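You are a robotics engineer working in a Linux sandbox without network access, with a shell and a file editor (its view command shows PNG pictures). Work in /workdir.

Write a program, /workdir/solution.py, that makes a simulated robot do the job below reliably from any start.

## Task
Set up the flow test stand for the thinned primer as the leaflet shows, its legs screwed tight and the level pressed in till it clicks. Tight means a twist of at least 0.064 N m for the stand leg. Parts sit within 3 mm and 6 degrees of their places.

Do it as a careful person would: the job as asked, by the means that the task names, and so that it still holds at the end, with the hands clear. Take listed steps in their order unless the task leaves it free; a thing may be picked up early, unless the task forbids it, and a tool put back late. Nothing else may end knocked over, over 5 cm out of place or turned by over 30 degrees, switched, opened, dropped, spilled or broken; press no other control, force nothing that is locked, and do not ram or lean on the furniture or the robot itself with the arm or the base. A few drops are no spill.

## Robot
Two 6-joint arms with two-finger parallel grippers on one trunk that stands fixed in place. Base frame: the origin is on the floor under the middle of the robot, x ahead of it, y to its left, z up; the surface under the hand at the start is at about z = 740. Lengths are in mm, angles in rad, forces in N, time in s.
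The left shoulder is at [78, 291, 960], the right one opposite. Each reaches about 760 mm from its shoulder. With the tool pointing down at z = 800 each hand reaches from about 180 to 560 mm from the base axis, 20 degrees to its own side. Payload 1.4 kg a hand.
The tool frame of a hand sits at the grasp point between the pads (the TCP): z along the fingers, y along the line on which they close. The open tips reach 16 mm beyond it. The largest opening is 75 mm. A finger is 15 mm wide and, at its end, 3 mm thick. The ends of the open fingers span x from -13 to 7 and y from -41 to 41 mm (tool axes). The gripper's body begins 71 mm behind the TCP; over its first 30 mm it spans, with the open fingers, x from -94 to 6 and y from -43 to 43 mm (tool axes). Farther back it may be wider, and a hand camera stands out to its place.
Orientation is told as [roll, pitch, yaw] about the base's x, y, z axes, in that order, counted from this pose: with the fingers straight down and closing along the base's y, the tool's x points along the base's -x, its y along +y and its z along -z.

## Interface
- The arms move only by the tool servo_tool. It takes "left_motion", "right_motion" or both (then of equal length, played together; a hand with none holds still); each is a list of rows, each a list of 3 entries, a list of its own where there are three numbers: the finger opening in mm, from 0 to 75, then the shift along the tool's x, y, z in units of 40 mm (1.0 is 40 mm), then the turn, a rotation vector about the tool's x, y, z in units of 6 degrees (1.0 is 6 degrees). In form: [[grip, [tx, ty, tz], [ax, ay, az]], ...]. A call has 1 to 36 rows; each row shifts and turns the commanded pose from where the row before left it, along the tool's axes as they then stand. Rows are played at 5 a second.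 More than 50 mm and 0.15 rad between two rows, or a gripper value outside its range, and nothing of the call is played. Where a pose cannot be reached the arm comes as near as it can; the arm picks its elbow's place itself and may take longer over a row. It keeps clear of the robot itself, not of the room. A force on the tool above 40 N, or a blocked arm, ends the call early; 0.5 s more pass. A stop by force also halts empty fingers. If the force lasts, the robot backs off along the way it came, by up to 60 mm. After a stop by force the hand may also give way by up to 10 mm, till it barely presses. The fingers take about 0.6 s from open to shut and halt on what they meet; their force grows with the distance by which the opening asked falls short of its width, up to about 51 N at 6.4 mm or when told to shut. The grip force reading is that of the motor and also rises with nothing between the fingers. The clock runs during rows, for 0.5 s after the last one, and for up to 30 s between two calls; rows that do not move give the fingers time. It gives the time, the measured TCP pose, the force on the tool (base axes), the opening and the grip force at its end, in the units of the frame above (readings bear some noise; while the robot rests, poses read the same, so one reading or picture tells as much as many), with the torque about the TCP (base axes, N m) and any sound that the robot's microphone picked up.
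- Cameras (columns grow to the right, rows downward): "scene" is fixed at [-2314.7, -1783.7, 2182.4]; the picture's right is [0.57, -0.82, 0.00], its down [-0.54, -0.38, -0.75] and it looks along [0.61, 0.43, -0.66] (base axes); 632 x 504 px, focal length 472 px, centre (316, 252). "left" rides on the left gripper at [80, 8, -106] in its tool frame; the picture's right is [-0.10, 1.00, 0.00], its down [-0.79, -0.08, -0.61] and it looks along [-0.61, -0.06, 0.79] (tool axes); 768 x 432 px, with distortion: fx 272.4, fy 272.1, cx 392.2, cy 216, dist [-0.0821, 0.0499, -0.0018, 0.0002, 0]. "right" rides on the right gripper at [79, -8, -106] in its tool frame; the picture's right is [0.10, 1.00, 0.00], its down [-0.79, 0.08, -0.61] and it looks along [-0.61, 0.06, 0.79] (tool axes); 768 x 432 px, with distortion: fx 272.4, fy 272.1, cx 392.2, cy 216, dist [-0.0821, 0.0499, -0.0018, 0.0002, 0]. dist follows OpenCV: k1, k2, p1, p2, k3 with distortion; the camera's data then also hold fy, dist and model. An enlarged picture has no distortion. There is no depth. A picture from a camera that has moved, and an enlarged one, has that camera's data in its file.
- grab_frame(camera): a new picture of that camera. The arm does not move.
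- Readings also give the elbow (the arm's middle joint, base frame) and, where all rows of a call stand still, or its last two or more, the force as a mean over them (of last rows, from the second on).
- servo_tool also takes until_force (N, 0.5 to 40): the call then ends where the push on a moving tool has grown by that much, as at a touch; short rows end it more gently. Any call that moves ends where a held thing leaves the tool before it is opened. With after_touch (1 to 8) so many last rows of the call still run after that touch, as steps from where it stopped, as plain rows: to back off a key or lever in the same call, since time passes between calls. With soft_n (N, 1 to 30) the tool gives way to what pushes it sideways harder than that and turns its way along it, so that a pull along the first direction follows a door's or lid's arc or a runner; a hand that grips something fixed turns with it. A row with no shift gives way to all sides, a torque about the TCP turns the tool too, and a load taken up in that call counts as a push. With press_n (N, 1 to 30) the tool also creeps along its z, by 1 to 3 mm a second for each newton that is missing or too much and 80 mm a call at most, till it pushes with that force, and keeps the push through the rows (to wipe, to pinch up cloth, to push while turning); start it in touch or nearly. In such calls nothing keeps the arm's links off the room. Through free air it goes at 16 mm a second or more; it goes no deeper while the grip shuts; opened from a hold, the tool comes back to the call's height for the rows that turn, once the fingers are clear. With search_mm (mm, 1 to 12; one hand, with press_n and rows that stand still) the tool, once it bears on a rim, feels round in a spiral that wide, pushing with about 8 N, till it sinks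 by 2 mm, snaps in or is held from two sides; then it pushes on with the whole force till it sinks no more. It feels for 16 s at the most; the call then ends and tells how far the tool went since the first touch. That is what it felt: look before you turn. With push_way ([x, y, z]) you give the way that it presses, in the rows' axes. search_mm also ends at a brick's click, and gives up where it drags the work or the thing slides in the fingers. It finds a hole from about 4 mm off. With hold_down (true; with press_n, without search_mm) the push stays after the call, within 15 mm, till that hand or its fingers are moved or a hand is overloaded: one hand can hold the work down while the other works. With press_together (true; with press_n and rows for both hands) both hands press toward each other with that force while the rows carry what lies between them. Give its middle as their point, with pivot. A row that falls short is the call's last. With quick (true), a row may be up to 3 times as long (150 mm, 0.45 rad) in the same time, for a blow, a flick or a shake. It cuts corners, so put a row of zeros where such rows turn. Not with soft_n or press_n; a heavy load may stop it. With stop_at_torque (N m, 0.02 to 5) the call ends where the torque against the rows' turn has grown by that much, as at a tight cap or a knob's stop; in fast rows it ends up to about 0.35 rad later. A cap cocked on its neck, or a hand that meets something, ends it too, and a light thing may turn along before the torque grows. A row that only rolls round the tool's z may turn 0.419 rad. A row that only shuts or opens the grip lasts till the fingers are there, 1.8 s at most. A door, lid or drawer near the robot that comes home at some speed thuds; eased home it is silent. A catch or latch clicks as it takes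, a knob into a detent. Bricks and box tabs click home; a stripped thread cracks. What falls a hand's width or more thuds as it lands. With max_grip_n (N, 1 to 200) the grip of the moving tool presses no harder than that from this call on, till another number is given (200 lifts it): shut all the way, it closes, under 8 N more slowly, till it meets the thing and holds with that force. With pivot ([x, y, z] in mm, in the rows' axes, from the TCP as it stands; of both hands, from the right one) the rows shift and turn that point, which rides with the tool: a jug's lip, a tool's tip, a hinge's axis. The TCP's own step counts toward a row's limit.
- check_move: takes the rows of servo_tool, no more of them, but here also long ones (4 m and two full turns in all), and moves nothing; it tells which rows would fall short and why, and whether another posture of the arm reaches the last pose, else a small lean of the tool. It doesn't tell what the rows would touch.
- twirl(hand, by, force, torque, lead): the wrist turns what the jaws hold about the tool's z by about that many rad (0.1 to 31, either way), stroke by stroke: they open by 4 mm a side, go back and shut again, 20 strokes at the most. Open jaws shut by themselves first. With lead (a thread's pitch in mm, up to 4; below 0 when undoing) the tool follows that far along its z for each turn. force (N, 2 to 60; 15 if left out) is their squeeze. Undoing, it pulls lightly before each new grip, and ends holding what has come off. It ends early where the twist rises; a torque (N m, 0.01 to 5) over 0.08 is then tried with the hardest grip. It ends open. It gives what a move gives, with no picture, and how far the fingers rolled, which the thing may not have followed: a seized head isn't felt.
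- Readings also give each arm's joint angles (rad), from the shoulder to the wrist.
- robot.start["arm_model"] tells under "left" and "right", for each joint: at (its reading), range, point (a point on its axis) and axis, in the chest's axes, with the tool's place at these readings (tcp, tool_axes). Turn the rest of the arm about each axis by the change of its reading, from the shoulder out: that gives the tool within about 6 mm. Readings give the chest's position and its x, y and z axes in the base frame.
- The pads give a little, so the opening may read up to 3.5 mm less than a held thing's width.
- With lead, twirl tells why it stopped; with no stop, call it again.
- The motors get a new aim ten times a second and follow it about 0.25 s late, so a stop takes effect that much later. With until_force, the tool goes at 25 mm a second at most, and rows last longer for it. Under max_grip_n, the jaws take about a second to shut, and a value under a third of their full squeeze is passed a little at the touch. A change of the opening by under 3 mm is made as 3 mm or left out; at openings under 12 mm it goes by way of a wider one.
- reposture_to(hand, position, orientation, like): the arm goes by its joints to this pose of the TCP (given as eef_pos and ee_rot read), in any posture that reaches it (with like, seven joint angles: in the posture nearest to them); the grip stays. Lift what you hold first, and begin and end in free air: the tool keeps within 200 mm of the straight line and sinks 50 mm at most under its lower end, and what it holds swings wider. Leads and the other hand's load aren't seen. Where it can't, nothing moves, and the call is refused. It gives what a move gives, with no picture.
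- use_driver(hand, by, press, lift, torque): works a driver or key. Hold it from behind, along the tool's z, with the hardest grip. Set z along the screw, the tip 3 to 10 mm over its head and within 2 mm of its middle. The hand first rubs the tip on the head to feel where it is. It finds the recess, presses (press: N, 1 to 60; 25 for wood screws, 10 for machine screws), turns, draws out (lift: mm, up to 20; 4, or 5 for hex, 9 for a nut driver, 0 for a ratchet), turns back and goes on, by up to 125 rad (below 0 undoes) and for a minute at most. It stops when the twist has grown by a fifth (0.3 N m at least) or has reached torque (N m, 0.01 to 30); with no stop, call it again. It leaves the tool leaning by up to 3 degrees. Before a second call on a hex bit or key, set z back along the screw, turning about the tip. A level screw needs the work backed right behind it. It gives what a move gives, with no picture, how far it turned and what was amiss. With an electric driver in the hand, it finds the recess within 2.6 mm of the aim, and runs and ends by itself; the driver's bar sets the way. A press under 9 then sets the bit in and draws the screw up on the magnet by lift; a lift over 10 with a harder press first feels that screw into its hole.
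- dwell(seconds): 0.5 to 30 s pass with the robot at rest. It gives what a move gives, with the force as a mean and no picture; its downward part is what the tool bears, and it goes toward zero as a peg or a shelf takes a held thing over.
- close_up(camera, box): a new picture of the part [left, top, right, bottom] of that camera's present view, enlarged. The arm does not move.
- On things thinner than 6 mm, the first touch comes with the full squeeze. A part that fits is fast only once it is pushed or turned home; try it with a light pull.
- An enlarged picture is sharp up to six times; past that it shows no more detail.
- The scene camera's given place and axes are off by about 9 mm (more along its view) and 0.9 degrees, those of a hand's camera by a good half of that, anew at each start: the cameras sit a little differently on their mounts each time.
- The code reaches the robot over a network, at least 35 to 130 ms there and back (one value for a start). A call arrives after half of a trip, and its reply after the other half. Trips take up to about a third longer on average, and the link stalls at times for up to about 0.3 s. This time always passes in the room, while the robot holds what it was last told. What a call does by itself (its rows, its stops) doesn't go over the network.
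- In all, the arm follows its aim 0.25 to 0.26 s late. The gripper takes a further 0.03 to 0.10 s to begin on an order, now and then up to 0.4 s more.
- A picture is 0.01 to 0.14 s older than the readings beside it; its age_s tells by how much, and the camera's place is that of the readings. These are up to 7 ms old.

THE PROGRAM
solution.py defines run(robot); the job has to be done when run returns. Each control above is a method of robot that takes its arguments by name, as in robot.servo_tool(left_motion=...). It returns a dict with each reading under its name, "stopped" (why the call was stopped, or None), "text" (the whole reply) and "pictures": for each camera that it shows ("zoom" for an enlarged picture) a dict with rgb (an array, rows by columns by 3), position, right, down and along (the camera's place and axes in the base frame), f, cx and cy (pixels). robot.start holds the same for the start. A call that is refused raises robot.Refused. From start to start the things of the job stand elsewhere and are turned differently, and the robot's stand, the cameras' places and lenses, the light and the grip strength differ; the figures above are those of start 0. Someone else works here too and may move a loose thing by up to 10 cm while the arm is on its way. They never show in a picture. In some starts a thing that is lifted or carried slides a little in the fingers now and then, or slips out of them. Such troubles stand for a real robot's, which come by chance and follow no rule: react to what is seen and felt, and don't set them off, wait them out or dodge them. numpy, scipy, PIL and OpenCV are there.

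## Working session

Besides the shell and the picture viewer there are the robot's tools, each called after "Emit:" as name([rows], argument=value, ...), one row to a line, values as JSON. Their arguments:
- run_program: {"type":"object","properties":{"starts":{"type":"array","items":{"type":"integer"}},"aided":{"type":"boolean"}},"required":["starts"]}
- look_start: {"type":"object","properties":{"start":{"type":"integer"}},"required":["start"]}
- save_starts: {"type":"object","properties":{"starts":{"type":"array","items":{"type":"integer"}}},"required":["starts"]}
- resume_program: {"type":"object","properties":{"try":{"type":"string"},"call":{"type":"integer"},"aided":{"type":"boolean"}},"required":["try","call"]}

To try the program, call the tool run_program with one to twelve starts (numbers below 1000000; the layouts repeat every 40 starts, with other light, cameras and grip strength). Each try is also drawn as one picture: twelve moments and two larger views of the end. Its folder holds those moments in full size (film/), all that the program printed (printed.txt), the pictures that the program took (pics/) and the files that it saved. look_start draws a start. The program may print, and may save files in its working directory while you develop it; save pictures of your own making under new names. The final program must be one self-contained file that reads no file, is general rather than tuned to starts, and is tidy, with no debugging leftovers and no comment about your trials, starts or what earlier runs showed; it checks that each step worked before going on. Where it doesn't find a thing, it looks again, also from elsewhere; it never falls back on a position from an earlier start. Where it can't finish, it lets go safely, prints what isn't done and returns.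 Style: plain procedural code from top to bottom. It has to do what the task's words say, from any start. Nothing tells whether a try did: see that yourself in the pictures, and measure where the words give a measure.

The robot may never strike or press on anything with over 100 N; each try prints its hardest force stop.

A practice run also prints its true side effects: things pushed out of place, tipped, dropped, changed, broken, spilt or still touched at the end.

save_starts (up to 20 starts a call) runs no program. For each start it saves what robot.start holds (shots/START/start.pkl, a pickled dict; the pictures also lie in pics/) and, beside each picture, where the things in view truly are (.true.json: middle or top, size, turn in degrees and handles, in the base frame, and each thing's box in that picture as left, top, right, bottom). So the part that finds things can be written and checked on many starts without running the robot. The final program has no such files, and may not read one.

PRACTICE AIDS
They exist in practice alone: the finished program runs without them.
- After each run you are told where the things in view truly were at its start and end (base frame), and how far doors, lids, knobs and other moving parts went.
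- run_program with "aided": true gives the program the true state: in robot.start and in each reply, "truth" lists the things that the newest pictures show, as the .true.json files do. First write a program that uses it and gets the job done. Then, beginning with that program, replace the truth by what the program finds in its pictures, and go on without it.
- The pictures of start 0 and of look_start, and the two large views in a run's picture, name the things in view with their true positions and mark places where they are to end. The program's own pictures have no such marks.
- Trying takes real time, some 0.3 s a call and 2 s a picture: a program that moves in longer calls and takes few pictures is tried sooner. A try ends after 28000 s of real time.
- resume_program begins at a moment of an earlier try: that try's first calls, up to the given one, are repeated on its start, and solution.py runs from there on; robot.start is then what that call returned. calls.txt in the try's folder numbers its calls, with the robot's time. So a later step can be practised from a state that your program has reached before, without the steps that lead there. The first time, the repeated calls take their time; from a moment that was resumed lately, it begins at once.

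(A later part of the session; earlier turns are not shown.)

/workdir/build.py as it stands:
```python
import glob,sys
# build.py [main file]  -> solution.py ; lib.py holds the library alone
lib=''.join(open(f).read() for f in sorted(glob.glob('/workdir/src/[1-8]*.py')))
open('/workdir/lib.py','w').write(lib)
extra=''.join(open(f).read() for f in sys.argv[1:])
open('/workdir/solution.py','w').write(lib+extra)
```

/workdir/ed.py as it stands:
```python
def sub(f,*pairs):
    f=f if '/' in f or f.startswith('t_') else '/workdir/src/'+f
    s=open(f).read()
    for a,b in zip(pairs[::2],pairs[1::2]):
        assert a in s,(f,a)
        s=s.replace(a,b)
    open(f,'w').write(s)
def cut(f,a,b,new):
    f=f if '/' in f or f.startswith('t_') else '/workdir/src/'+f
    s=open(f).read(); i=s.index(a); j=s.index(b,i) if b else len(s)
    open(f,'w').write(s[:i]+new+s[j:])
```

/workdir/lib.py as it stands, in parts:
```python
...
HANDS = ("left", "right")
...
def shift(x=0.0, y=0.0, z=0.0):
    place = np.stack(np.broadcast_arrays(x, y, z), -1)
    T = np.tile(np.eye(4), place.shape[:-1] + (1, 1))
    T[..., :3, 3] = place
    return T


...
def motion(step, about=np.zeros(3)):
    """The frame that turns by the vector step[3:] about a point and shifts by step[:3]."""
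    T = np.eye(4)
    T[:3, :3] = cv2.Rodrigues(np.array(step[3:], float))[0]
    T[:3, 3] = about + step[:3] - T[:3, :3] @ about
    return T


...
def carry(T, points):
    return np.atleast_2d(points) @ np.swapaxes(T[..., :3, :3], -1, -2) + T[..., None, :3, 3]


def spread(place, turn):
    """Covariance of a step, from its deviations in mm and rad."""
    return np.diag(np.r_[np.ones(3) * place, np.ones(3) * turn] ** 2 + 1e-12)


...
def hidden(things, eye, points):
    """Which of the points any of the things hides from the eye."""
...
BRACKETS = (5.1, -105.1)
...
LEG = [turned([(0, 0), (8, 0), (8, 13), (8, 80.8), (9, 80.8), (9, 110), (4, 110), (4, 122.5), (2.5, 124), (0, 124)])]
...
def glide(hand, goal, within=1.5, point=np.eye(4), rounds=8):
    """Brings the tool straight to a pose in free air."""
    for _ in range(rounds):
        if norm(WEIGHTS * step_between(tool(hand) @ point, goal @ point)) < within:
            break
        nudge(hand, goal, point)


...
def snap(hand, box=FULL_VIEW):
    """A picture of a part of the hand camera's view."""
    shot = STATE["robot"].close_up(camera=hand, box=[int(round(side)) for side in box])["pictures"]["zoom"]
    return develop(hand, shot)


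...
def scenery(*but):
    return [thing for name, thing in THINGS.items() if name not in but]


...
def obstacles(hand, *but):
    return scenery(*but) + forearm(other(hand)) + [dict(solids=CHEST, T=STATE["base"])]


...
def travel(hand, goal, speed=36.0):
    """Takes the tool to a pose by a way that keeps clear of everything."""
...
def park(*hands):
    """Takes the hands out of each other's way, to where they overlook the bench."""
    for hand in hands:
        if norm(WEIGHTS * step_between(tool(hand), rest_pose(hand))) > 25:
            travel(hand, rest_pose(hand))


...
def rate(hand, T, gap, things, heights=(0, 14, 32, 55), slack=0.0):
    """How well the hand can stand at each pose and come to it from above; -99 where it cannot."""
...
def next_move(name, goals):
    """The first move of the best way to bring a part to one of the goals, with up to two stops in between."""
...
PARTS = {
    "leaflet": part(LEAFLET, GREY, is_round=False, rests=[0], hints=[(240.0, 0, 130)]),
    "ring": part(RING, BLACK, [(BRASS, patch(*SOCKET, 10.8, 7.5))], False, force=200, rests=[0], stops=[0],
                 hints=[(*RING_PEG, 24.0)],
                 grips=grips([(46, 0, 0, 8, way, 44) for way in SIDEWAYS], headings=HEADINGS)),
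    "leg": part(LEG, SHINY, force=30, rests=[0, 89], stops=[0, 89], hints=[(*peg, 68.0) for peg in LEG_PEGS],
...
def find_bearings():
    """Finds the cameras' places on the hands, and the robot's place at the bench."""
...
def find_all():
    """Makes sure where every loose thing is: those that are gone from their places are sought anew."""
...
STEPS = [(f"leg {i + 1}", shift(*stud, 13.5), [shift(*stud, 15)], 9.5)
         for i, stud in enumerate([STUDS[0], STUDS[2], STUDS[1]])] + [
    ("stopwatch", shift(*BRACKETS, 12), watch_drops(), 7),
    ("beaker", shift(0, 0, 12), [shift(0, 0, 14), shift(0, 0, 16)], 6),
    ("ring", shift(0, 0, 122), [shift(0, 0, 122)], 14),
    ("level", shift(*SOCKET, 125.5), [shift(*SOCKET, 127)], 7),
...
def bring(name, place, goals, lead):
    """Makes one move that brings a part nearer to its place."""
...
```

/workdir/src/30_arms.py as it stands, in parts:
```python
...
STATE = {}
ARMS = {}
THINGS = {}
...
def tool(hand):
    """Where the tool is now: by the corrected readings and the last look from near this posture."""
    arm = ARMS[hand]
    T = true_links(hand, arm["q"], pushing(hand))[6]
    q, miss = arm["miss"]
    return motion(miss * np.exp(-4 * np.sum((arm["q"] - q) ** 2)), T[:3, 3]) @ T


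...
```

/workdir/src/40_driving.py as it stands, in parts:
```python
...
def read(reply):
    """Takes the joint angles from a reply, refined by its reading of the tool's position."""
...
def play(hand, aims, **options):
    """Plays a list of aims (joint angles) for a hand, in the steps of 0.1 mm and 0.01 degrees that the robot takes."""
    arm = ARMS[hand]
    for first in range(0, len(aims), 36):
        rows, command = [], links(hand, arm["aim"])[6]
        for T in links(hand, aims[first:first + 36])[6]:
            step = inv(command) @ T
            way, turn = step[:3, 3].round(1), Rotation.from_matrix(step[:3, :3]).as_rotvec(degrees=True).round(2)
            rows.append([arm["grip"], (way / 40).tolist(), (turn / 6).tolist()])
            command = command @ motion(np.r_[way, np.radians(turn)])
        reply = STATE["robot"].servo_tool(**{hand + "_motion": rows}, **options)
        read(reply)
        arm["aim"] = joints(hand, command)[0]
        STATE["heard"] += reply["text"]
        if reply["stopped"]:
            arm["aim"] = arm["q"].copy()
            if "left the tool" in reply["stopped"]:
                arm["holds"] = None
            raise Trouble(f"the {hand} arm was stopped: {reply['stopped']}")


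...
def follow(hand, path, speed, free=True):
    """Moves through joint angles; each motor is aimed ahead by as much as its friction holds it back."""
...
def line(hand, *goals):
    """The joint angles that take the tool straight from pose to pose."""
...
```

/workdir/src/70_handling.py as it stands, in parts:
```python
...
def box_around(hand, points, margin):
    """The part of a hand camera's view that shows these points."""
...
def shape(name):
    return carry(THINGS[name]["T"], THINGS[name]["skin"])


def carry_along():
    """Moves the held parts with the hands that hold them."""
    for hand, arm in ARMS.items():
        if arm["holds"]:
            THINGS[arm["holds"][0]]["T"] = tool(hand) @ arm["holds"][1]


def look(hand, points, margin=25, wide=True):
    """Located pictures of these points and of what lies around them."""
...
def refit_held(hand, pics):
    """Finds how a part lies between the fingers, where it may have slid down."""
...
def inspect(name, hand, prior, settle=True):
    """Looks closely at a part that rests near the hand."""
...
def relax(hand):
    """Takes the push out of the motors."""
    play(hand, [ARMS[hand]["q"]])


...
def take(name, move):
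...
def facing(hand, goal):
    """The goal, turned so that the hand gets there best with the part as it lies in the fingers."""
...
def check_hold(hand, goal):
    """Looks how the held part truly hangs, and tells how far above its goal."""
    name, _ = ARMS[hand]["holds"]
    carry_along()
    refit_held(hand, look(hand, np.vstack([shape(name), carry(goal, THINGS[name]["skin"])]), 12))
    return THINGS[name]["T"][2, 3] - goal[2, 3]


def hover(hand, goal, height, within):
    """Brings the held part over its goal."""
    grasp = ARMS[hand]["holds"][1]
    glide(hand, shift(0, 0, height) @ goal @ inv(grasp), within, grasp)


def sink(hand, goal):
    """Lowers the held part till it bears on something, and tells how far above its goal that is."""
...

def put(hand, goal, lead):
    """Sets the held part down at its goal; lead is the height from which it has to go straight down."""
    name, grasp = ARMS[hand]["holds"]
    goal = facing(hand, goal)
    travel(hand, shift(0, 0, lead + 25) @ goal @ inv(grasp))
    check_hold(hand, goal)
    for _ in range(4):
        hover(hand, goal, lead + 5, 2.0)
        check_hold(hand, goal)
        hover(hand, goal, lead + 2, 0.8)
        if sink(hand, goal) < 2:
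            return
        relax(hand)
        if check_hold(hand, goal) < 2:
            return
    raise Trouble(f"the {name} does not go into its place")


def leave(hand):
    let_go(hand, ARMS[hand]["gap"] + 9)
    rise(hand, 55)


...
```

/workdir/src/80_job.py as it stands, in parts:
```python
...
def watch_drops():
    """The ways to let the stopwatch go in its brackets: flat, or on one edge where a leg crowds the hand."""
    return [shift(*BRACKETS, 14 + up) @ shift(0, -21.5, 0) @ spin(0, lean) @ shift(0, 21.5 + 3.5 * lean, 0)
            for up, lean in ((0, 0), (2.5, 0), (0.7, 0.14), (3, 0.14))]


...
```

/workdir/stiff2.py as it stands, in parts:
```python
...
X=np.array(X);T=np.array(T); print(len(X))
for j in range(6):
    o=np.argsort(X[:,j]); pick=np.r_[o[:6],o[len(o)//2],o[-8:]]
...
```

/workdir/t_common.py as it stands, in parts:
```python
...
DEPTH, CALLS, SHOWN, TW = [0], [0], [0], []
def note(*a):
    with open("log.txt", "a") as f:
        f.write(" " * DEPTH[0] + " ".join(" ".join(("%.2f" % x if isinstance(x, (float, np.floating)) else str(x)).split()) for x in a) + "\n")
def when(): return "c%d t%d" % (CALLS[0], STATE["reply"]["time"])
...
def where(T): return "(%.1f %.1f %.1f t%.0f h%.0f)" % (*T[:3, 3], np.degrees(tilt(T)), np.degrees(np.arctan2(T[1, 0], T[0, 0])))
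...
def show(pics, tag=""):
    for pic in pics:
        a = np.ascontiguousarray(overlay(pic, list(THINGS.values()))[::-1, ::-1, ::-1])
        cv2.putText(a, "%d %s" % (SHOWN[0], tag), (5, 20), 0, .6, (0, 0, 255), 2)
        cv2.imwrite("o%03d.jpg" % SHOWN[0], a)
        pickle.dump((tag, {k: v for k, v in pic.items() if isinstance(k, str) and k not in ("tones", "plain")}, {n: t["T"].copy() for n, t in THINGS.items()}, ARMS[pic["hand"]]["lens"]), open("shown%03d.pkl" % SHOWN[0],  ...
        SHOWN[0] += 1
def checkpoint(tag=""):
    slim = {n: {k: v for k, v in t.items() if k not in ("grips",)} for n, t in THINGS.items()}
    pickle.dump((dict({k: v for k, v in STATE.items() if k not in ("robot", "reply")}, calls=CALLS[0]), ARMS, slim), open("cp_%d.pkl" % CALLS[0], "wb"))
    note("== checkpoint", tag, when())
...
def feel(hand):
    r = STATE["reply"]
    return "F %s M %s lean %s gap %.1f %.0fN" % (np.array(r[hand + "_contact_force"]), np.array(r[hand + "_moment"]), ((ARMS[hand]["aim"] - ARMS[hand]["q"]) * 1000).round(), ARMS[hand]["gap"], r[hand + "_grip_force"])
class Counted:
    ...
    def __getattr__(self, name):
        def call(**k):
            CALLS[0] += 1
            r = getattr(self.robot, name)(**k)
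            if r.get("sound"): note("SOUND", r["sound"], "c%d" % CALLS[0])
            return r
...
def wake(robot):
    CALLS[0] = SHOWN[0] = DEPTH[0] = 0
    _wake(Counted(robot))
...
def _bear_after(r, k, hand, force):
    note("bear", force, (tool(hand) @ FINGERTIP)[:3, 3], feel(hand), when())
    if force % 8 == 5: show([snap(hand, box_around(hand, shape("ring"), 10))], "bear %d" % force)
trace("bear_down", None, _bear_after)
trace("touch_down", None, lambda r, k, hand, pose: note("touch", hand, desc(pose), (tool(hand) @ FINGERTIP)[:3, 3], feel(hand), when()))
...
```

View /workdir/v/a.png

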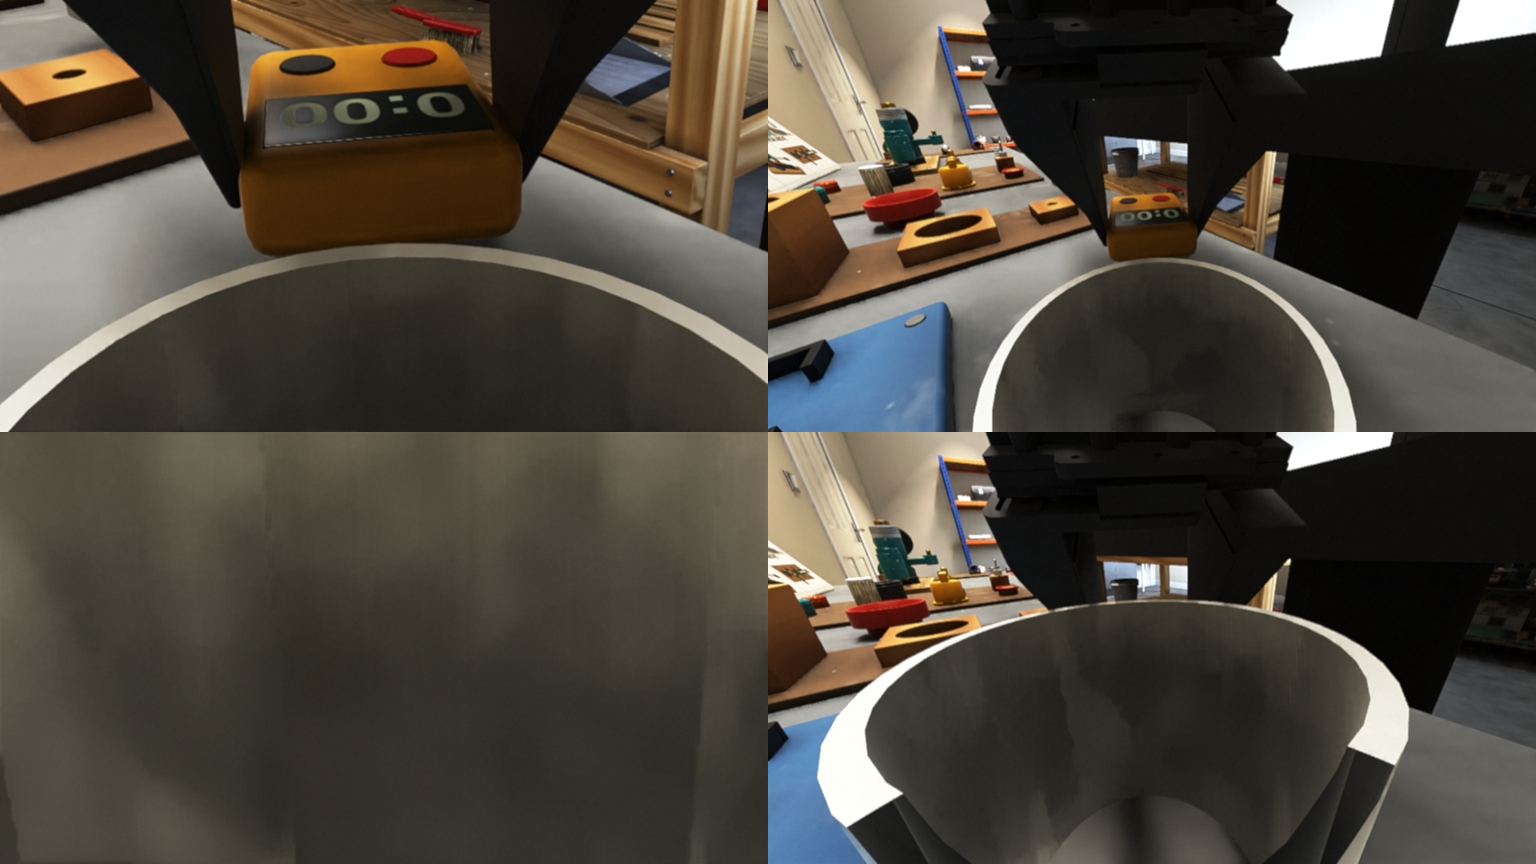

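```bash
cd /workdir; python3 - <<'E'
from ed import *
sub('src/40_driving.py','''        STATE["heard"] += reply["text"]
''','''        STATE["heard"] += reply["text"].partition("heard:")[2].partition("\\n")[0]
''')
sub('t_common.py','''            if r.get("sound"): note("SOUND", r["sound"], "c%d" % CALLS[0])''','''            if "heard:" in r.get("text", ""): note("SOUND", r["text"].partition("heard:")[2][:60], r.get("heard"), "c%d" % CALLS[0])''',
'''    if force % 8 == 5: show([snap(hand, box_around(hand, shape("ring"), 10))], "bear %d" % force)
''','')
sub('src/70_handling.py','''    carry_along()
    refit_held(hand, look(hand, np.vstack([shape(name), carry(goal, THINGS[name]["skin"])]), 12))
''','''    carry_along()
    if hidden(scenery(name), (tool(hand) @ ARMS[hand]["lens"])[:3, 3], shape(name)).mean() < 0.6:
        refit_held(hand, look(hand, np.vstack([shape(name), carry(goal, THINGS[name]["skin"])]), 12))
''')
E
cat > t_seek.py <<'E'

def run(robot):
    wake(robot)
    find_bearings(); find_all()
    for n, place, *_ in STEPS[:3]:
        THINGS["ph" + n] = dict(PARTS["leg"], T=shift(*place[:2, 3], 12))
        THINGS["ph" + n]["solids"] = [dict(LEG[0], drawn=False)]
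    name, place, goals, lead = STEPS[3]
    for _ in range(3):
        park(*HANDS)
        move = next_move(name, goals)
        if move["final"]: break
        bring(name, place, goals, lead)
    hand = move["hand"]
    take(name, move)
    goal = facing(hand, move["goal"])
    travel(hand, shift(0, 0, lead + 25) @ goal @ inv(ARMS[hand]["holds"][1]))
    check_hold(hand, goal)
    checkpoint("hover")
    rng = np.random.default_rng(int(os.getcwd()[-1]) if os.getcwd()[-1].isdigit() else 1)
    for k in range(8):
        a = rng.uniform(0, 6.28); off = shift(2.5 * np.cos(a), 2.5 * np.sin(a), 0)
        hover(hand, goal, lead + 5, 2.0)
        check_hold(hand, goal)
        hover(hand, off @ goal, lead + 2, 0.8)
        if sink(hand, off @ goal) < 2: continue
        note("before", where(tool(hand) @ ARMS[hand]["holds"][1]), when())
        r = STATE["robot"].servo_tool(**{hand + "_motion": [[0, [0, 0, 0], [0, 0, 0]]] * 3}, press_n=[8, 5][k % 2], search_mm=4, push_way=(-tool(hand)[2, :3]).tolist())
        read(r); ARMS[hand]["aim"] = ARMS[hand]["q"].copy()
        note("SEEK", r["stopped"], [l for l in r["text"].split("\n") if not l.startswith(("left", "right", "chest", "time"))])
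        note("after", where(tool(hand) @ ARMS[hand]["holds"][1]), feel(hand), when())
        check_hold(hand, goal)
        g = ARMS[hand]["holds"][1]
        follow(hand, line(hand, shift(0, 0, 10) @ tool(hand)), 4.0)
    put(hand, goal, lead)
    leave(hand)
E
python3 build.py t_common.py t_seek.py
```

```text
(no output)
```

Emit:
run_program(starts=[0,2,6,7])

```text
start 0: the program ran to its end; ended at 483 s after 327 calls; force stops 0; side effects: none; picture: runs/039_start0/film.png
truly, at the start (base frame, mm): catch beaker middle [367.0, 371.0, 770.0], turned -125.0 degrees; cup ring middle [490.0, 190.0, 763.0], turned -90.0 degrees; flow cup middle [520.0, -171.0, 773.0], turned 72.0 degrees; paint sieve middle [406.0, -295.0, 758.0], turned 61.0 degrees; stopwatch middle [369.0, -47.0, 749.0], turned 68.0 degrees; stand leg middle [330.0, 240.0, 808.0], turned -90.0 degrees; stand leg middle [330.0, 190.0, 808.0], turned -90.0 degrees; stand leg middle [330.0, 140.0, 808.0], turned -90.0 degrees; bubble level middle [270.0, -86.0, 750.0], turned 101.0 degrees; air cap middle [400.0, -455.0, 767.0], turned -90.0 degrees; nozzle seal middle [325.0, -460.0, 757.0], turned -90.0 degrees
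truly, at the end (base frame, mm): catch beaker middle [367.0, 371.0, 770.0], turned -125.0 degrees; cup ring middle [490.0, 190.0, 763.0], turned -90.0 degrees; flow cup middle [520.0, -171.0, 773.0], turned 72.0 degrees; paint sieve middle [406.0, -295.0, 758.0], turned 61.0 degrees; stopwatch middle [485.0, -105.0, 761.0], turned -90.0 degrees; stand leg middle [330.0, 240.0, 808.0], turned -90.0 degrees; stand leg middle [330.0, 190.0, 808.0], turned -90.0 degrees; stand leg middle [330.0, 140.0, 808.0], turned -90.0 degrees; bubble level middle [270.0, -86.0, 750.0], turned 101.0 degrees; leaflet middle [715.0, 95.0, 873.0], turned -98.0 degrees; air cap middle [400.0, -455.0, 767.0], turned -90.0 degrees; air filter middle [485.0, -475.0, 767.0], turned -90.0 degrees; nozzle seal middle [325.0, -460.0, 757.0], turned -90.0 degrees; filter cover middle [560.0, -500.0, 756.0], turned -90.0 degrees; air baffle middle [400.0, -525.0, 752.0], turned -90.0 degrees

start 2: the program ran to its end; ended at 327 s after 217 calls; force stops 0; side effects: none; picture: runs/039_start2/film.png
truly, at the start (base frame, mm): catch beaker middle [458.0, 52.0, 770.0], turned 4.0 degrees; cup ring middle [590.0, 190.0, 763.0], turned -90.0 degrees; flow cup middle [419.0, -327.0, 773.0], turned 55.0 degrees; paint sieve middle [658.0, -314.0, 754.0], turned -165.0 degrees; stopwatch middle [415.0, -101.0, 749.0], turned 35.0 degrees; stand leg middle [430.0, 240.0, 808.0], turned -90.0 degrees; stand leg middle [430.0, 190.0, 808.0], turned -90.0 degrees; stand leg middle [430.0, 140.0, 808.0], turned -90.0 degrees; bubble level middle [501.0, -235.0, 756.0], turned 82.0 degrees; nozzle seal middle [425.0, -460.0, 757.0], turned -90.0 degrees; air cap middle [500.0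, -455.0, 767.0], turned -90.0 degrees; valve stem middle [425.0, -530.0, 773.0], turned -90.0 degrees; air filter middle [585.0, -475.0, 767.0], turned -90.0 degrees; air baffle middle [500.0, -525.0, 752.0], turned -90.0 degrees; valve spring middle [425.0, -595.0, 764.0], turned -90.0 degrees; paint nozzle middle [500.0, -595.0, 767.0], turned -90.0 degrees
truly, at the end (base frame, mm): catch beaker middle [458.0, 52.0, 770.0], turned 4.0 degrees; cup ring middle [590.0, 190.0, 763.0], turned -90.0 degrees; flow cup middle [419.0, -327.0, 773.0], turned 55.0 degrees; paint sieve middle [658.0, -314.0, 754.0], turned -165.0 degrees; stopwatch middle [585.0, -105.0, 761.0], turned -90.0 degrees; stand leg middle [430.0, 240.0, 808.0], turned -90.0 degrees; stand leg middle [430.0, 190.0, 808.0], turned -90.0 degrees; stand leg middle [430.0, 140.0, 808.0], turned -90.0 degrees; bubble level middle [501.0, -235.0, 756.0], turned 82.0 degrees; leaflet middle [835.0, -3.0, 873.0], turned -89.0 degrees; air cap middle [500.0, -455.0, 767.0], turned -90.0 degrees; air filter middle [585.0, -475.0, 767.0], turned -90.0 degrees; nozzle seal middle [425.0, -460.0, 757.0], turned -90.0 degrees; filter cover middle [660.0, -500.0, 756.0], turned -90.0 degrees; air baffle middle [500.0, -525.0, 752.0], turned -90.0 degrees; valve stem middle [425.0, -530.0, 773.0], turned -90.0 degrees

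start 6: the program crashed; ended at 405 s after 244 calls; force stops 0; side effects: flow watch is still touched; picture: runs/039_start6/film.png
truly, at the start (base frame, mm): catch beaker middle [372.0, 80.0, 770.0], turned -56.0 degrees; cup ring middle [490.0, 290.0, 763.0], turned -90.0 degrees; flow cup middle [287.0, -194.0, 773.0], turned 108.0 degrees; paint sieve middle [447.0, -246.0, 754.0], turned 63.0 degrees; stopwatch middle [283.0, 13.0, 749.0], turned -6.0 degrees; stand leg middle [330.0, 340.0, 808.0], turned -90.0 degrees; stand leg middle [330.0, 290.0, 808.0], turned -90.0 degrees; stand leg middle [330.0, 240.0, 808.0], turned -90.0 degrees; bubble level middle [346.0, 201.0, 750.0], turned 73.0 degrees; nozzle seal middle [325.0, -360.0, 757.0], turned -90.0 degrees; air cap middle [400.0, -355.0, 767.0], turned -90.0 degrees; valve stem middle [325.0, -430.0, 773.0], turned -90.0 degrees; air filter middle [485.0, -375.0, 767.0], turned -90.0 degrees; air baffle middle [400.0, -425.0, 752.0], turned -90.0 degrees
truly, at the end (base frame, mm): catch beaker middle [372.0, 80.0, 770.0], turned -56.0 degrees; cup ring middle [490.0, 290.0, 763.0], turned -90.0 degrees; flow cup middle [287.0, -194.0, 773.0], turned 108.0 degrees; paint sieve middle [447.0, -246.0, 754.0], turned 63.0 degrees; stopwatch middle [481.0, -2.0, 844.0], turned -89.0 degrees; stand leg middle [330.0, 340.0, 808.0], turned -90.0 degrees; stand leg middle [330.0, 290.0, 808.0], turned -90.0 degrees; stand leg middle [330.0, 240.0, 808.0], turned -90.0 degrees; bubble level middle [346.0, 201.0, 750.0], turned 73.0 degrees; leaflet middle [765.0, 111.0, 873.0], turned -74.0 degrees; air cap middle [400.0, -355.0, 767.0], turned -90.0 degrees; air filter middle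 [485.0, -375.0, 767.0], turned -90.0 degrees; nozzle seal middle [325.0, -360.0, 757.0], turned -90.0 degrees; filter cover middle [560.0, -400.0, 756.0], turned -90.0 degrees; air baffle middle [400.0, -425.0, 752.0], turned -90.0 degrees
Traceback (most recent call last):
  File "solution.py", line 2009, in run
    put(hand, goal, lead)
    ~~~^^^^^^^^^^^^^^^^^^
  File "solution.py", line 1928, in outer
    r = inner(*a, **k)
  File "solution.py", line 1446, in put
    check_hold(hand, goal)
    ~~~~~~~~~~^^^^^^^^^^^^
  File "solution.py", line 1418, in check_hold
    refit_held(hand, look(hand, np.vstack([shape(name), carry(goal, THINGS[name]["skin"])]), 12))
    ~~~~~~~~~~^^^^^^^^^^^^^^^^^^^^^^^^^^^^^^^^^^^^^^^^^^^^^^^^^^^^^^^^^^^^^^^^^^^^^^^^^^^^^^^^^^^
  File "solution.py", line 1928, in outer
    r = inner(*a, **k)
  File "solution.py", line 1329, in refit_held
    raise Trouble(f"the {name} is not to be seen between the fingers")
<run_path>.Trouble: the stopwatch is not to be seen between the fingers

start 7: the program crashed; ended at 227 s after 117 calls; force stops 0; side effects: flow watch is still touched; picture: runs/039_start7/film.png
truly, at the start (base frame, mm): catch beaker middle [402.0, -8.0, 770.0], turned 85.0 degrees; cup ring middle [540.0, 190.0, 763.0], turned -90.0 degrees; flow cup middle [550.0, -349.0, 773.0], turned 52.0 degrees; paint sieve middle [414.0, -304.0, 757.0], turned 140.0 degrees; stopwatch middle [402.0, -97.0, 749.0], turned -95.0 degrees; stand leg middle [380.0, 240.0, 808.0], turned -90.0 degrees; stand leg middle [380.0, 190.0, 808.0], turned -90.0 degrees; stand leg middle [380.0, 140.0, 808.0], turned -90.0 degrees; bubble level middle [321.0, -109.0, 750.0], turned 41.0 degrees; nozzle seal middle [375.0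, -460.0, 757.0], turned -90.0 degrees; air cap middle [450.0, -455.0, 767.0], turned -90.0 degrees; valve stem middle [375.0, -530.0, 773.0], turned -90.0 degrees; air filter middle [535.0, -475.0, 767.0], turned -90.0 degrees; air baffle middle [450.0, -525.0, 752.0], turned -90.0 degrees; valve spring middle [375.0, -595.0, 764.0], turned -90.0 degrees; paint nozzle middle [450.0, -595.0, 767.0], turned -90.0 degrees
truly, at the end (base frame, mm): catch beaker middle [402.0, -8.0, 770.0], turned 85.0 degrees; cup ring middle [540.0, 190.0, 763.0], turned -90.0 degrees; flow cup middle [550.0, -349.0, 773.0], turned 52.0 degrees; paint sieve middle [414.0, -304.0, 757.0], turned 140.0 degrees; stopwatch middle [537.0, -111.0, 809.0], turned -94.0 degrees; stand leg middle [380.0, 240.0, 808.0], turned -90.0 degrees; stand leg middle [380.0, 190.0, 808.0], turned -90.0 degrees; stand leg middle [380.0, 140.0, 808.0], turned -90.0 degrees; bubble level middle [321.0, -109.0, 750.0], turned 41.0 degrees; leaflet middle [796.0, -92.0, 873.0], turned -85.0 degrees; air cap middle [450.0, -455.0, 767.0], turned -90.0 degrees; air filter middle [535.0, -475.0, 767.0], turned -90.0 degrees; nozzle seal middle [375.0, -460.0, 757.0], turned -90.0 degrees; filter cover middle [610.0, -500.0, 756.0], turned -90.0 degrees; air baffle middle [450.0, -525.0, 752.0], turned -90.0 degrees; valve stem middle [375.0, -530.0, 773.0], turned -90.0 degrees
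Traceback (most recent call last):
  File "solution.py", line 1999, in run
    hover(hand, off @ goal, lead + 2, 0.8)
    ~~~~~^^^^^^^^^^^^^^^^^^^^^^^^^^^^^^^^^
  File "solution.py", line 1425, in hover
    glide(hand, shift(0, 0, height) @ goal @ inv(grasp), within, grasp)
    ~~~~~^^^^^^^^^^^^^^^^^^^^^^^^^^^^^^^^^^^^^^^^^^^^^^^^^^^^^^^^^^^^^^
  File "solution.py", line 600, in glide
    nudge(hand, goal, point)
    ~~~~~^^^^^^^^^^^^^^^^^^^
  File "solution.py", line 590, in nudge
    return follow(hand, line(hand, goal), 8.0, free)
  File "solution.py", line 564, in follow
    play(hand, aims + aims[-1:])
    ~~~~^^^^^^^^^^^^^^^^^^^^^^^^
  File "solution.py", line 545, in play
    raise Trouble(f"the {hand} arm was stopped: {reply['stopped']}")
<run_path>.Trouble: the right arm was stopped: stopped in row 7 (right hand): the arm was blocked (hand on something outside); the commanded pose is now the measured one
```

```bash
cd /workdir; for s in 0 2 6 7; do W=260 ./lg 039_start$s | grep -v -E "search|^ *find|placed" | tail -n +2 | head -34; echo; done
```

```text
== checkpoint found c30 t32
take stopwatch right 60 p10 h67 grip at [-0. 2. 23.] final c32 t53
 inspect stopwatch [0.59 0.58] (-111.0 -46.9 0.0 t0 h158) moved [ 0.2 0.5 -0. 0. -0. 0.1] pic 2
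took F [ 0. -0.1 -0.8] M [-0.01 -0.03 0. ] lean [ -2. -13. -16. 13. 2. -2.] gap 59.3 25N
put (5.1 -105.1 14.0 t0 h0) p10 h-90 c47 t76
held stopwatch 0.54 moved [-1.2 -0.2 -0.2 -0.3 -0.5 -0. ] (4.4 -107.5 48.6 t0 h-0) pic 3
== checkpoint hover c51 t88
held stopwatch 0.55 moved [-0. -0. 0. -0.1 0.1 -0.1] (2.7 -106.0 23.6 t0 h-0) pic 4
sink 4.96 in 7 [ 3. 0.2 5. -0.3 -0.5 0.1] F [ 1.5 -0.1 7.4] M [-0.17 -0.23 0.01] lean [ 5. 39. 17. 8. 6. 5.] gap 59.3 24N
before (6.5 -106.8 19.0 t1 h0) c64 t103
SEEK None ['the right tool went since the first touch: [0.0, -0.9, -0.4]']
after (5.5 -107.0 18.1 t2 h1) F [0.1 0.3 7.3] M [-0.11 -0.19 0. ] lean [0. 0. 0. 0. 0. 0.] gap 59.3 25N c65 t120
held stopwatch 0.56 moved [-0. 0. -0. -0.1 -0. -0. ] (7.7 -105.8 19.6 t3 h1) pic 5
held stopwatch 0.56 moved [ 0. 0. 0. 0. -0. 0.] (2.6 -104.6 20.6 t1 h-0) pic 6
sink 4.81 in 6 [ 0.6 -0.3 4.8 0.1 -0.2 -0.1] F [-1.9 -1.5 6.4] M [ 0.12 -0.18 0. ] lean [ 3. 40. -12. -18. -9. -1.] gap 59.3 24N
before (5.4 -103.0 18.8 t0 h-0) c89 t144
SEEK None ['the right tool went since the first touch: [-1.6, -0.1, -0.6]']
after (4.5 -104.4 18.2 t2 h-1) F [-1.8 0.7 4.4] M [ 0.11 0.09 -0.04] lean [0. 0. 0. 0. 0. 0.] gap 59.3 24N c90 t161
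held stopwatch 0.56 moved [ 0.1 -0. -0.2 0. 0.3 0. ] (4.4 -103.4 19.4 t3 h-1) pic 7
held stopwatch 0.56 moved [-0. 0. 0.1 -0. 0. -0. ] (4.7 -106.6 25.1 t1 h-0) pic 8
sink 5.55 in 6 [ 1.4 0.1 5.5 -0.2 -0.4 -0.1] F [-0.6 -0.7 8. ] M [-0.07 -0.18 -0.08] lean [ 10. 39. 9. -26. 15. -3.] gap 59.3 24N
before (9.0 -104.4 19.5 t0 h-0) c114 t186
SEEK None ['the right tool went since the first touch: [1.0, -1.1, 0.1]']
after (9.7 -103.3 19.0 t3 h1) F [0.9 0.2 8.6] M [-0.17 -0.19 -0.01] lean [0. 0. 0. 0. 0. 0.] gap 59.3 24N c115 t203
held stopwatch 0.56 moved [ 0.1 -0. -0.2 -0. 0.5 -0. ] (10.6 -105.2 20.3 t4 h1) pic 9
held stopwatch 0.56 moved [-0. 0. 0.1 0. -0.1 0. ] (2.1 -108.2 20.8 t1 h-0) pic 10
sink 5.74 in 4 [ 3.9 0.5 5.7 0.4 -0.8 -0.3] F [ 0.6 -0.5 6.2] M [ 0.12 0.14 -0.04] lean [ 8. 27. 16. 16. -4. -5.] gap 59.3 24N
before (11.5 -104.4 19.7 t1 h-0) c140 t233
SEEK None ['the right tool went since the first touch: [11.5, -4.2, 0.2]']
after (23.2 -109.7 20.1 t0 h1) F [1.5 1. 6.3] M [-0.17 -0.11 0. ] lean [0. 0. 0. 0. 0. 0.] gap 59.3 24N c141 t241
held stopwatch 0.54 moved [ 0.1 0.1 -0.2 -0.3 -0. -0.2] (23.5 -109.0 20.0 t0 h1) pic 11
held stopwatch 0.56 moved [-0.1 -0.1 0.3 0.3 0. 0.2] (1.6 -105.8 25.3 t1 h-0) pic 12
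sink 5.81 in 7 [0.8 1.3 5.8 0. 0.1 0.2] F [-1.3 1.1 6.4] M [-0.21 -0.16 0.01] lean [ -6. 41. 13. -20. -6. 5.] gap 59.3 24N
before (6.8 -106.1 19.8 t0 h0) c167 t270

== checkpoint found c30 t34
take stopwatch right 44 p20 h124 grip at [-20. 0. 24.] final c32 t60
 inspect stopwatch [0.64 0.56] (-165.9 -101.1 0.0 t0 h125) moved [-0.7 0.8 0. -0. 0. 0.2] pic 2
took F [ 0.7 -0.4 -0.2] M [ 0.02 -0.04 -0.03] lean [ 3. -17. -6. 7. -1. 4.] gap 43.4 24N
put (5.1 -104.8 20.1 t8 h0) p20 h0 c48 t85
held stopwatch 0.56 moved [-0.9 -0.5 -0.9 0.1 -0.4 0.5] (4.0 -105.9 53.7 t8 h-0) pic 3
== checkpoint hover c51 t91
held stopwatch 0.57 moved [-0.1 0. 0.1 -0.1 0.1 0. ] (5.6 -104.6 31.6 t8 h-0) pic 4
sink -1.84 in 5 [-0.1 0.1 -1.8 -0.2 0.3 -0.1] F [-0.8 -0.5 0.2] M [0.01 0.03 0.03] lean [ 4. 12. 9. -7. -4. 2.] gap 43.2 25N
held stopwatch 0.56 moved [-0. 0. -0.1 0. -0.1 -0. ] (4.5 -104.2 30.5 t8 h0) pic 5
sink -1.06 in 6 [-0.2 -0.4 -1.1 -0.3 0.9 0.1] F [-1.1 -0.5 -0.4] M [-0.03 0.04 0. ] lean [ 3. 9. 18. -14. -4. -2.] gap 43.2 24N
held stopwatch 0.57 moved [-0.1 -0. 0.1 -0. -0.1 0. ] (4.9 -105.9 32.1 t8 h0) pic 6
sink 2.60 in 9 [ 1.4 0.3 2.6 0.1 -0.2 0. ] F [0.8 0.3 6.1] M [-0.2 0.11 0.05] lean [ 4. 37. 24. 0. 1. 2.] gap 43.2 25N
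before (7.4 -106.8 22.7 t8 h0) c100 t143
SEEK None ['the right tool went since the first touch: [0.3, 0.1, 0.4]']
after (9.4 -107.8 23.7 t11 h0) F [0.4 0. 7.6] M [-0.13 0.09 0. ] lean [0. 0. 0. 0. 0. 0.] gap 43.2 24N c101 t160
held stopwatch 0.54 moved [ 0.8 -0. 0.2 0.4 2.3 -0.3] (9.3 -106.2 25.1 t10 h1) pic 7
held stopwatch 0.55 moved [ 0.7 0.1 0. -0.3 1.5 -0.2] (3.2 -112.6 28.3 t7 h-0) pic 8
sink -0.82 in 3 [-1.1 -0.4 -0.8 0. -0. -0.2] F [-1.5 -1.5 0.4] M [-0.01 0. 0.02] lean [ 2. 17. -18. -9. 1. 4.] gap 43.2 25N
held stopwatch 0.56 moved [-0.1 0. 0.1 0. -0. -0.1] (6.2 -104.0 35.1 t8 h0) pic 9
sink -1.21 in 5 [ 1. 0.8 -1.2 -0.1 0.5 0.1] F [1.7 0.3 3.1] M [-0.09 0.02 0.01] lean [-2. 18. 7. 11. 7. 5.] gap 43.2 24N
held stopwatch 0.55 moved [-0.1 0. -0.1 -0. -0.2 0.1] (6.0 -105.6 33.3 t8 h-0) pic 10
sink 3.01 in 7 [ 1.8 0.9 3. 0. -0.3 0. ] F [0.5 0.9 6.6] M [-0.15 0.07 -0.03] lean [-1. 35. 12. -6. 10. -2.] gap 43.2 24N
before (6.5 -106.4 23.1 t8 h0) c149 t216
SEEK None ['the right tool went since the first touch: [-2.2, 0.1, -3.3]']
after (4.4 -107.7 18.2 t10 h1) F [-5. 0.3 6.2] M [-0.05 0.06 -0.03] lean [0. 0. 0. 0. 0. 0.] gap 43.2 24N c150 t233
held stopwatch 0.53 moved [ 0.1 -0.1 -0.7 0. -0.6 -0. ] (3.7 -105.4 20.3 t10 h1) pic 11
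held stopwatch 0.54 moved [-0.4 0.1 0.6 -0.1 -0.2 -0. ] (4.6 -105.9 27.8 t8 h0) pic 12
sink -0.22 in 4 [-1.2 -1.1 -0.2 -0. -0.3 -0.2] F [-1.4 -1.5 0.2] M [-0.01 0.01 -0.02] lean [ 6. 20. -11. -7. 3. 2.] gap 43.2 25N
held stopwatch 0.56 moved [-0.1 -0. 0.1 0. -0.1 0. ] (4.8 -105.1 28.4 t8 h-0) pic 13
sink 2.60 in 10 [ 2.7 1.3 2.6 0.4 -1.1 0.1] F [ 0.9 -0.6 3.7] M [-0.07 -0.21 0. ] lean [ 5. 37. 14. 46. 1. 4.] gap 43.2 24N
before (10.2 -102.7 22.7 t8 h0) c190 t280
SEEK None ['the right tool went since the first touch: [-0.4, 0.5, -3.2]']
after (8.2 -100.4 17.9 t8 h0) F [-2.2 -1.5 5.3] M [0.07 0.06 0.04] lean [0. 0. 0. 0. 0. 0.] gap 43.2 24N c191 t297

== checkpoint found c30 t34
 take stopwatch left 44 p29 h-96 grip at [22. -0. 20.] VIA c32 t58
  inspect stopwatch [0.63 0.53] (-198.1 -88.9 0.1 t0 h84) moved [-1.1 -1.7 0.1 0.1 0. 0.8] pic 2
 took F [-0.1 -0.4 -0.8] M [ 0. -0.01 0.01] lean [ -2. -12. -12. 5. -5. -0.] gap 43.5 23N
  put (-170.0 -110.0 0.0 t0 h60) p30 h-120 c46 t90
  held stopwatch 0.50 moved [-0.4 0. -0.3 0. 0.1 0.6] (-166.3 -110.0 26.2 t1 h59) pic 3
  sink 0.81 in 2 [ 0.9 -1.5 0.8 -0.1 -0.2 0.2] F [-0.6 0.3 2.3] M [0.09 0.02 0.03] lean [ 6. 18. 7. -5. -3. 8.] gap 43.5 23N
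 inspect stopwatch [0.58 0.53] (-169.6 -111.1 0.1 t0 h60) moved [ 1.1 0.8 -0.5 0. 0.1 0.1] pic 4
take stopwatch right 60 p30 h150 grip at [-0. -5. 20.] final c62 t111
 inspect stopwatch [0.55 0.53] (-169.9 -109.2 -0.1 t0 h60) moved [-0.3 1.9 -0.1 -0.1 0.1 -0.2] pic 5
took F [-0.8 -0.2 -0.6] M [ 0. 0. -0.03] lean [ 1. -15. -7. 5. 4. 1.] gap 59.4 21N
put (5.1 -105.1 14.0 t0 h0) p29 h90 c75 t135
held stopwatch 0.46 moved [-0.1 0.3 0.6 0.1 -0.1 -0.3] (6.9 -108.8 46.0 t1 h-0) pic 6
== checkpoint hover c78 t138
held stopwatch 0.48 moved [ 0. -0. -0. 0.1 0. 0. ] (5.8 -105.7 25.7 t0 h-1) pic 7
sink 5.01 in 8 [ 1.3 1.4 5. 0. -0.1 0.2] F [0.6 0.8 6.6] M [-0.19 0.22 0.03] lean [ 1. 37. 21. -8. -2. -5.] gap 59.4 22N
before (4.0 -104.2 19.0 t0 h0) c97 t158
SEEK None ['the right tool went since the first touch: [0.0, -0.1, -3.1]']
after (6.5 -106.3 15.3 t5 h1) F [0.8 3. 8.6] M [-0.16 0.29 -0.09] lean [0. 0. 0. 0. 0. 0.] gap 59.4 22N c98 t175
held stopwatch 0.39 moved [ 1.4 0. -2.8 -0.1 9.4 0.4] (5.6 -106.6 18.7 t4 h1) pic 8
held stopwatch 0.42 moved [-2. 0.1 1.9 -0.2 1.1 0.1] (-2.7 -99.5 23.0 t2 h1) pic 9
sink 5.51 in 4 [-0.3 1.4 5.5 0.8 0.2 0.3] F [-2.4 -0.1 7.2] M [-0.14 -0.06 -0.05] lean [ -6. 25. 6. -5. -29. -8.] gap 59.4 22N
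before (3.5 -101.6 19.5 t1 h0) c123 t206
SEEK stopped in row 3 (right hand): it sank and bears again, or is held from two sides; the commanded pose is now the measured one ['the right tool went since the first touch: [-0.4, 4.2, -7.3]', 'stopped in row 3 (right hand): it sank and bears again, or is h
after (4.9 -99.1 14.7 t1 h1) F [-0.5 0.1 1.8] M [-0.23 -0.01 0.01] lean [0. 0. 0. 0. 0. 0.] gap 59.4 22N c124 t218
held stopwatch 0.44 moved [ 0.3 -0. -0.4 0. 0.5 -0.1] (5.9 -106.8 25.8 t1 h-0) pic 10
sink 2.41 in 7 [ 0.7 2.5 2.4 0. -0.1 0.3] F [-1. 3.4 6.4] M [-1. 0.02 0.01] lean [-21. 33. 18. 1. -6. -4.] gap 59.4 22N
before (4.1 -100.8 16.4 t0 h0) c141 t238
SEEK None ['the right tool went since the first touch: [-1.1, 1.1, -1.1]']
after (5.3 -101.6 15.6 t3 h2) F [-4.1 -0.6 6.9] M [-0.93 0.05 0.37] lean [0. 0. 0. 0. 0. 0.] gap 59.4 22N c142 t255
held stopwatch 0.48 moved [ 0.2 0.1 0. 0.1 -0.1 0.7] (3.3 -106.7 20.9 t1 h-1) pic 11
sink 5.61 in 7 [0.6 1.6 5.6 0.7 0.1 0.2] F [-0.7 -0.3 6.3] M [-0.13 0.08 0.01] lean [-11. 32. 10. -4. -41. -12.] gap 59.4 23N
before (3.9 -101.7 19.6 t1 h0) c165 t281
SEEK None ['the right tool went since the first touch: [-0.8, 0.4, -0.4]']

== checkpoint found c30 t34
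take stopwatch right 60 p30 h85 grip at [-0. -5. 20.] final c32 t57
 inspect stopwatch [0.63 0.58] (-128.2 -95.9 -0.0 t0 h-5) moved [-0. 1.2 -0.1 0.1 -0.1 -0.1] pic 2
took F [ 0.5 0.2 -1.2] M [-0.04 0.02 0.02] lean [ -3. -12. -7. 5. 4. 1.] gap 59.4 26N
put (5.1 -105.1 14.0 t0 h0) p29 h90 c43 t76
held stopwatch 0.49 moved [ 0.2 0.2 -0.3 0.2 -0.9 0.1] (5.8 -108.4 45.4 t1 h-0) pic 3
== checkpoint hover c46 t79
held stopwatch 0.52 moved [ 0.4 0.1 -0.1 -0.1 1. 0.1] (4.0 -104.2 22.0 t1 h-0) pic 4
sink 5.28 in 6 [ 2.2 1.1 5.3 0.3 -0.2 0.1] F [ 2. -0.8 5.9] M [-0.11 0.17 0.03] lean [-0. 30. 23. 11. -8. 1.] gap 59.4 26N
before (5.5 -105.7 19.3 t0 h0) c64 t99
SEEK stopped in row 3 (right hand): it sank and bears again, or is held from two sides; the commanded pose is now the measured one ['the right tool went since the first touch: [-1.0, 0.1, -5.4]', 'stopped in row 3 (right hand): it sank and bears again, or is h
after (4.9 -105.8 14.3 t3 h-1) F [-2.3 -0.1 0.2] M [0.04 0. 0. ] lean [0. 0. 0. 0. 0. 0.] gap 59.4 26N c65 t116
held stopwatch 0.41 moved [ 5.1 0.2 -7. -0.6 10.1 0.1] (5.0 -113.7 17.9 t7 h-1) pic 5
held stopwatch 0.46 moved [-2.3 -0.1 2.4 0.2 4.2 -0.2] (3.7 -102.7 24.0 t5 h-0) pic 6
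sink 10.07 in 1 [ 3. 0.2 10.1 -0.5 -1.2 0.3] F [0.5 3.5 7.2] M [-1.26 -0.02 0.04] lean [-9. 29. 9. 30. 9. 10.] gap 59.4 26N
before (10.1 -106.5 24.1 t1 h0) c80 t136
SEEK None ['the right tool went since the first touch: [-0.8, 1.1, -2.4]']
after (7.8 -106.9 22.1 t11 h0) F [-6. 0.2 5.6] M [-0.63 -0.03 -0.31] lean [0. 0. 0. 0. 0. 0.] gap 59.4 26N c81 t153
held stopwatch 0.64 moved [ 8.5 0.8 7.6 -0.6 1.9 0.9] (6.4 -104.6 15.4 t2 h0) pic 7
sink 6.93 in 3 [ 1.4 1.1 6.9 0. -0.9 0.3] F [1.5 1.3 6.6] M [-0.92 0.06 0.23] lean [-9. 21. 8. 20. -3. 16.] gap 59.4 26N
before (6.9 -106.5 20.9 t1 h0) c102 t186
SEEK None ['the right tool went since the first touch: [5.1, -0.3, -4.4]']
after (10.8 -106.1 14.7 t3 h-1) F [ 1.5 -1.1 7. ] M [-1.14 0.04 0.2 ] lean [0. 0. 0. 0. 0. 0.] gap 59.4 26N c103 t202
held stopwatch 0.77 moved [11.8 -0.3 -0.7 0.5 14.7 -1. ] (7.0 -115.4 16.2 t14 h-0) pic 8
```

```bash
cd /workdir; python3 - <<'E'
from ed import *
sub('src/70_handling.py','''def put(hand, goal, lead):''','''def tuck(hand, goal):
    """Brings the stopwatch into its brackets corner first, so that their walls guide it while it is laid flat."""
    name, grasp = ARMS[hand]["holds"]
    ways = []
    for side in (1, -1):
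        tipped = shift(*BRACKETS, 15.5) @ motion([0, 0, 0, 0.13, 0.1 * side, 0], np.array([29 * side, -21, 0]))
        inside, against = shift(-2 * side, 2, 0), shift(3 * side, -3, 0)
        ways.append([shift(0, 0, 9) @ inside @ tipped, inside @ tipped, against @ tipped, against @ goal])
    ways = np.array(ways) @ inv(grasp)
    merit = rate(hand, ways[:, :2], ARMS[hand]["gap"], obstacles(hand, name), (0,), 3.0).sum(1)
    if merit.max() < -50:
        return hover(hand, goal, 9, 0.8)
    first, *rest = ways[merit.argmax()]
    glide(hand, first, 1.2, grasp)
    follow(hand, line(hand, *rest), 2.5, False)


def put(hand, goal, lead):''','''        hover(hand, goal, lead + 2, 0.8)
        if sink''','''        if name == "stopwatch" and lead:
            tuck(hand, goal)
        else:
            hover(hand, goal, lead + 2, 0.8)
        if sink''')
sub('src/80_job.py','shift(0, 21.5 + 3.5 * lean, 0)','shift(0, 21.5 - 3 * lean, 0)')
sub('t_seek.py','''        a = rng.uniform(0, 6.28); off = shift(2.5 * np.cos(a), 2.5 * np.sin(a), 0)
''','')
cut('t_seek.py','        hover(hand, off @ goal, lead + 2, 0.8)','    put(hand, goal, lead)','''        tuck(hand, goal)
        note("TUCK", where(tool(hand) @ ARMS[hand]["holds"][1]), feel(hand), when())
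        sink(hand, goal)
        relax(hand)
        check_hold(hand, goal)
        follow(hand, line(hand, shift(0, 0, 14) @ tool(hand)), 4.0)
''')
sub('t_seek.py','range(8)','range(6)','    leave(hand)','    leave(hand)\n    THINGS[name]["T"] = place\n    inspect(name, hand, spread(2.5, 0.06), False)')
E
tail -22 t_seek.py; python3 build.py t_common.py t_seek.py
```

```text
        if move["final"]: break
        bring(name, place, goals, lead)
    hand = move["hand"]
    take(name, move)
    goal = facing(hand, move["goal"])
    travel(hand, shift(0, 0, lead + 25) @ goal @ inv(ARMS[hand]["holds"][1]))
    check_hold(hand, goal)
    checkpoint("hover")
    rng = np.random.default_rng(int(os.getcwd()[-1]) if os.getcwd()[-1].isdigit() else 1)
    for k in range(6):
        hover(hand, goal, lead + 5, 2.0)
        check_hold(hand, goal)
        tuck(hand, goal)
        note("TUCK", where(tool(hand) @ ARMS[hand]["holds"][1]), feel(hand), when())
        sink(hand, goal)
        relax(hand)
        check_hold(hand, goal)
        follow(hand, line(hand, shift(0, 0, 14) @ tool(hand)), 4.0)
    put(hand, goal, lead)
    leave(hand)
    THINGS[name]["T"] = place
    inspect(name, hand, spread(2.5, 0.06), False)
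```

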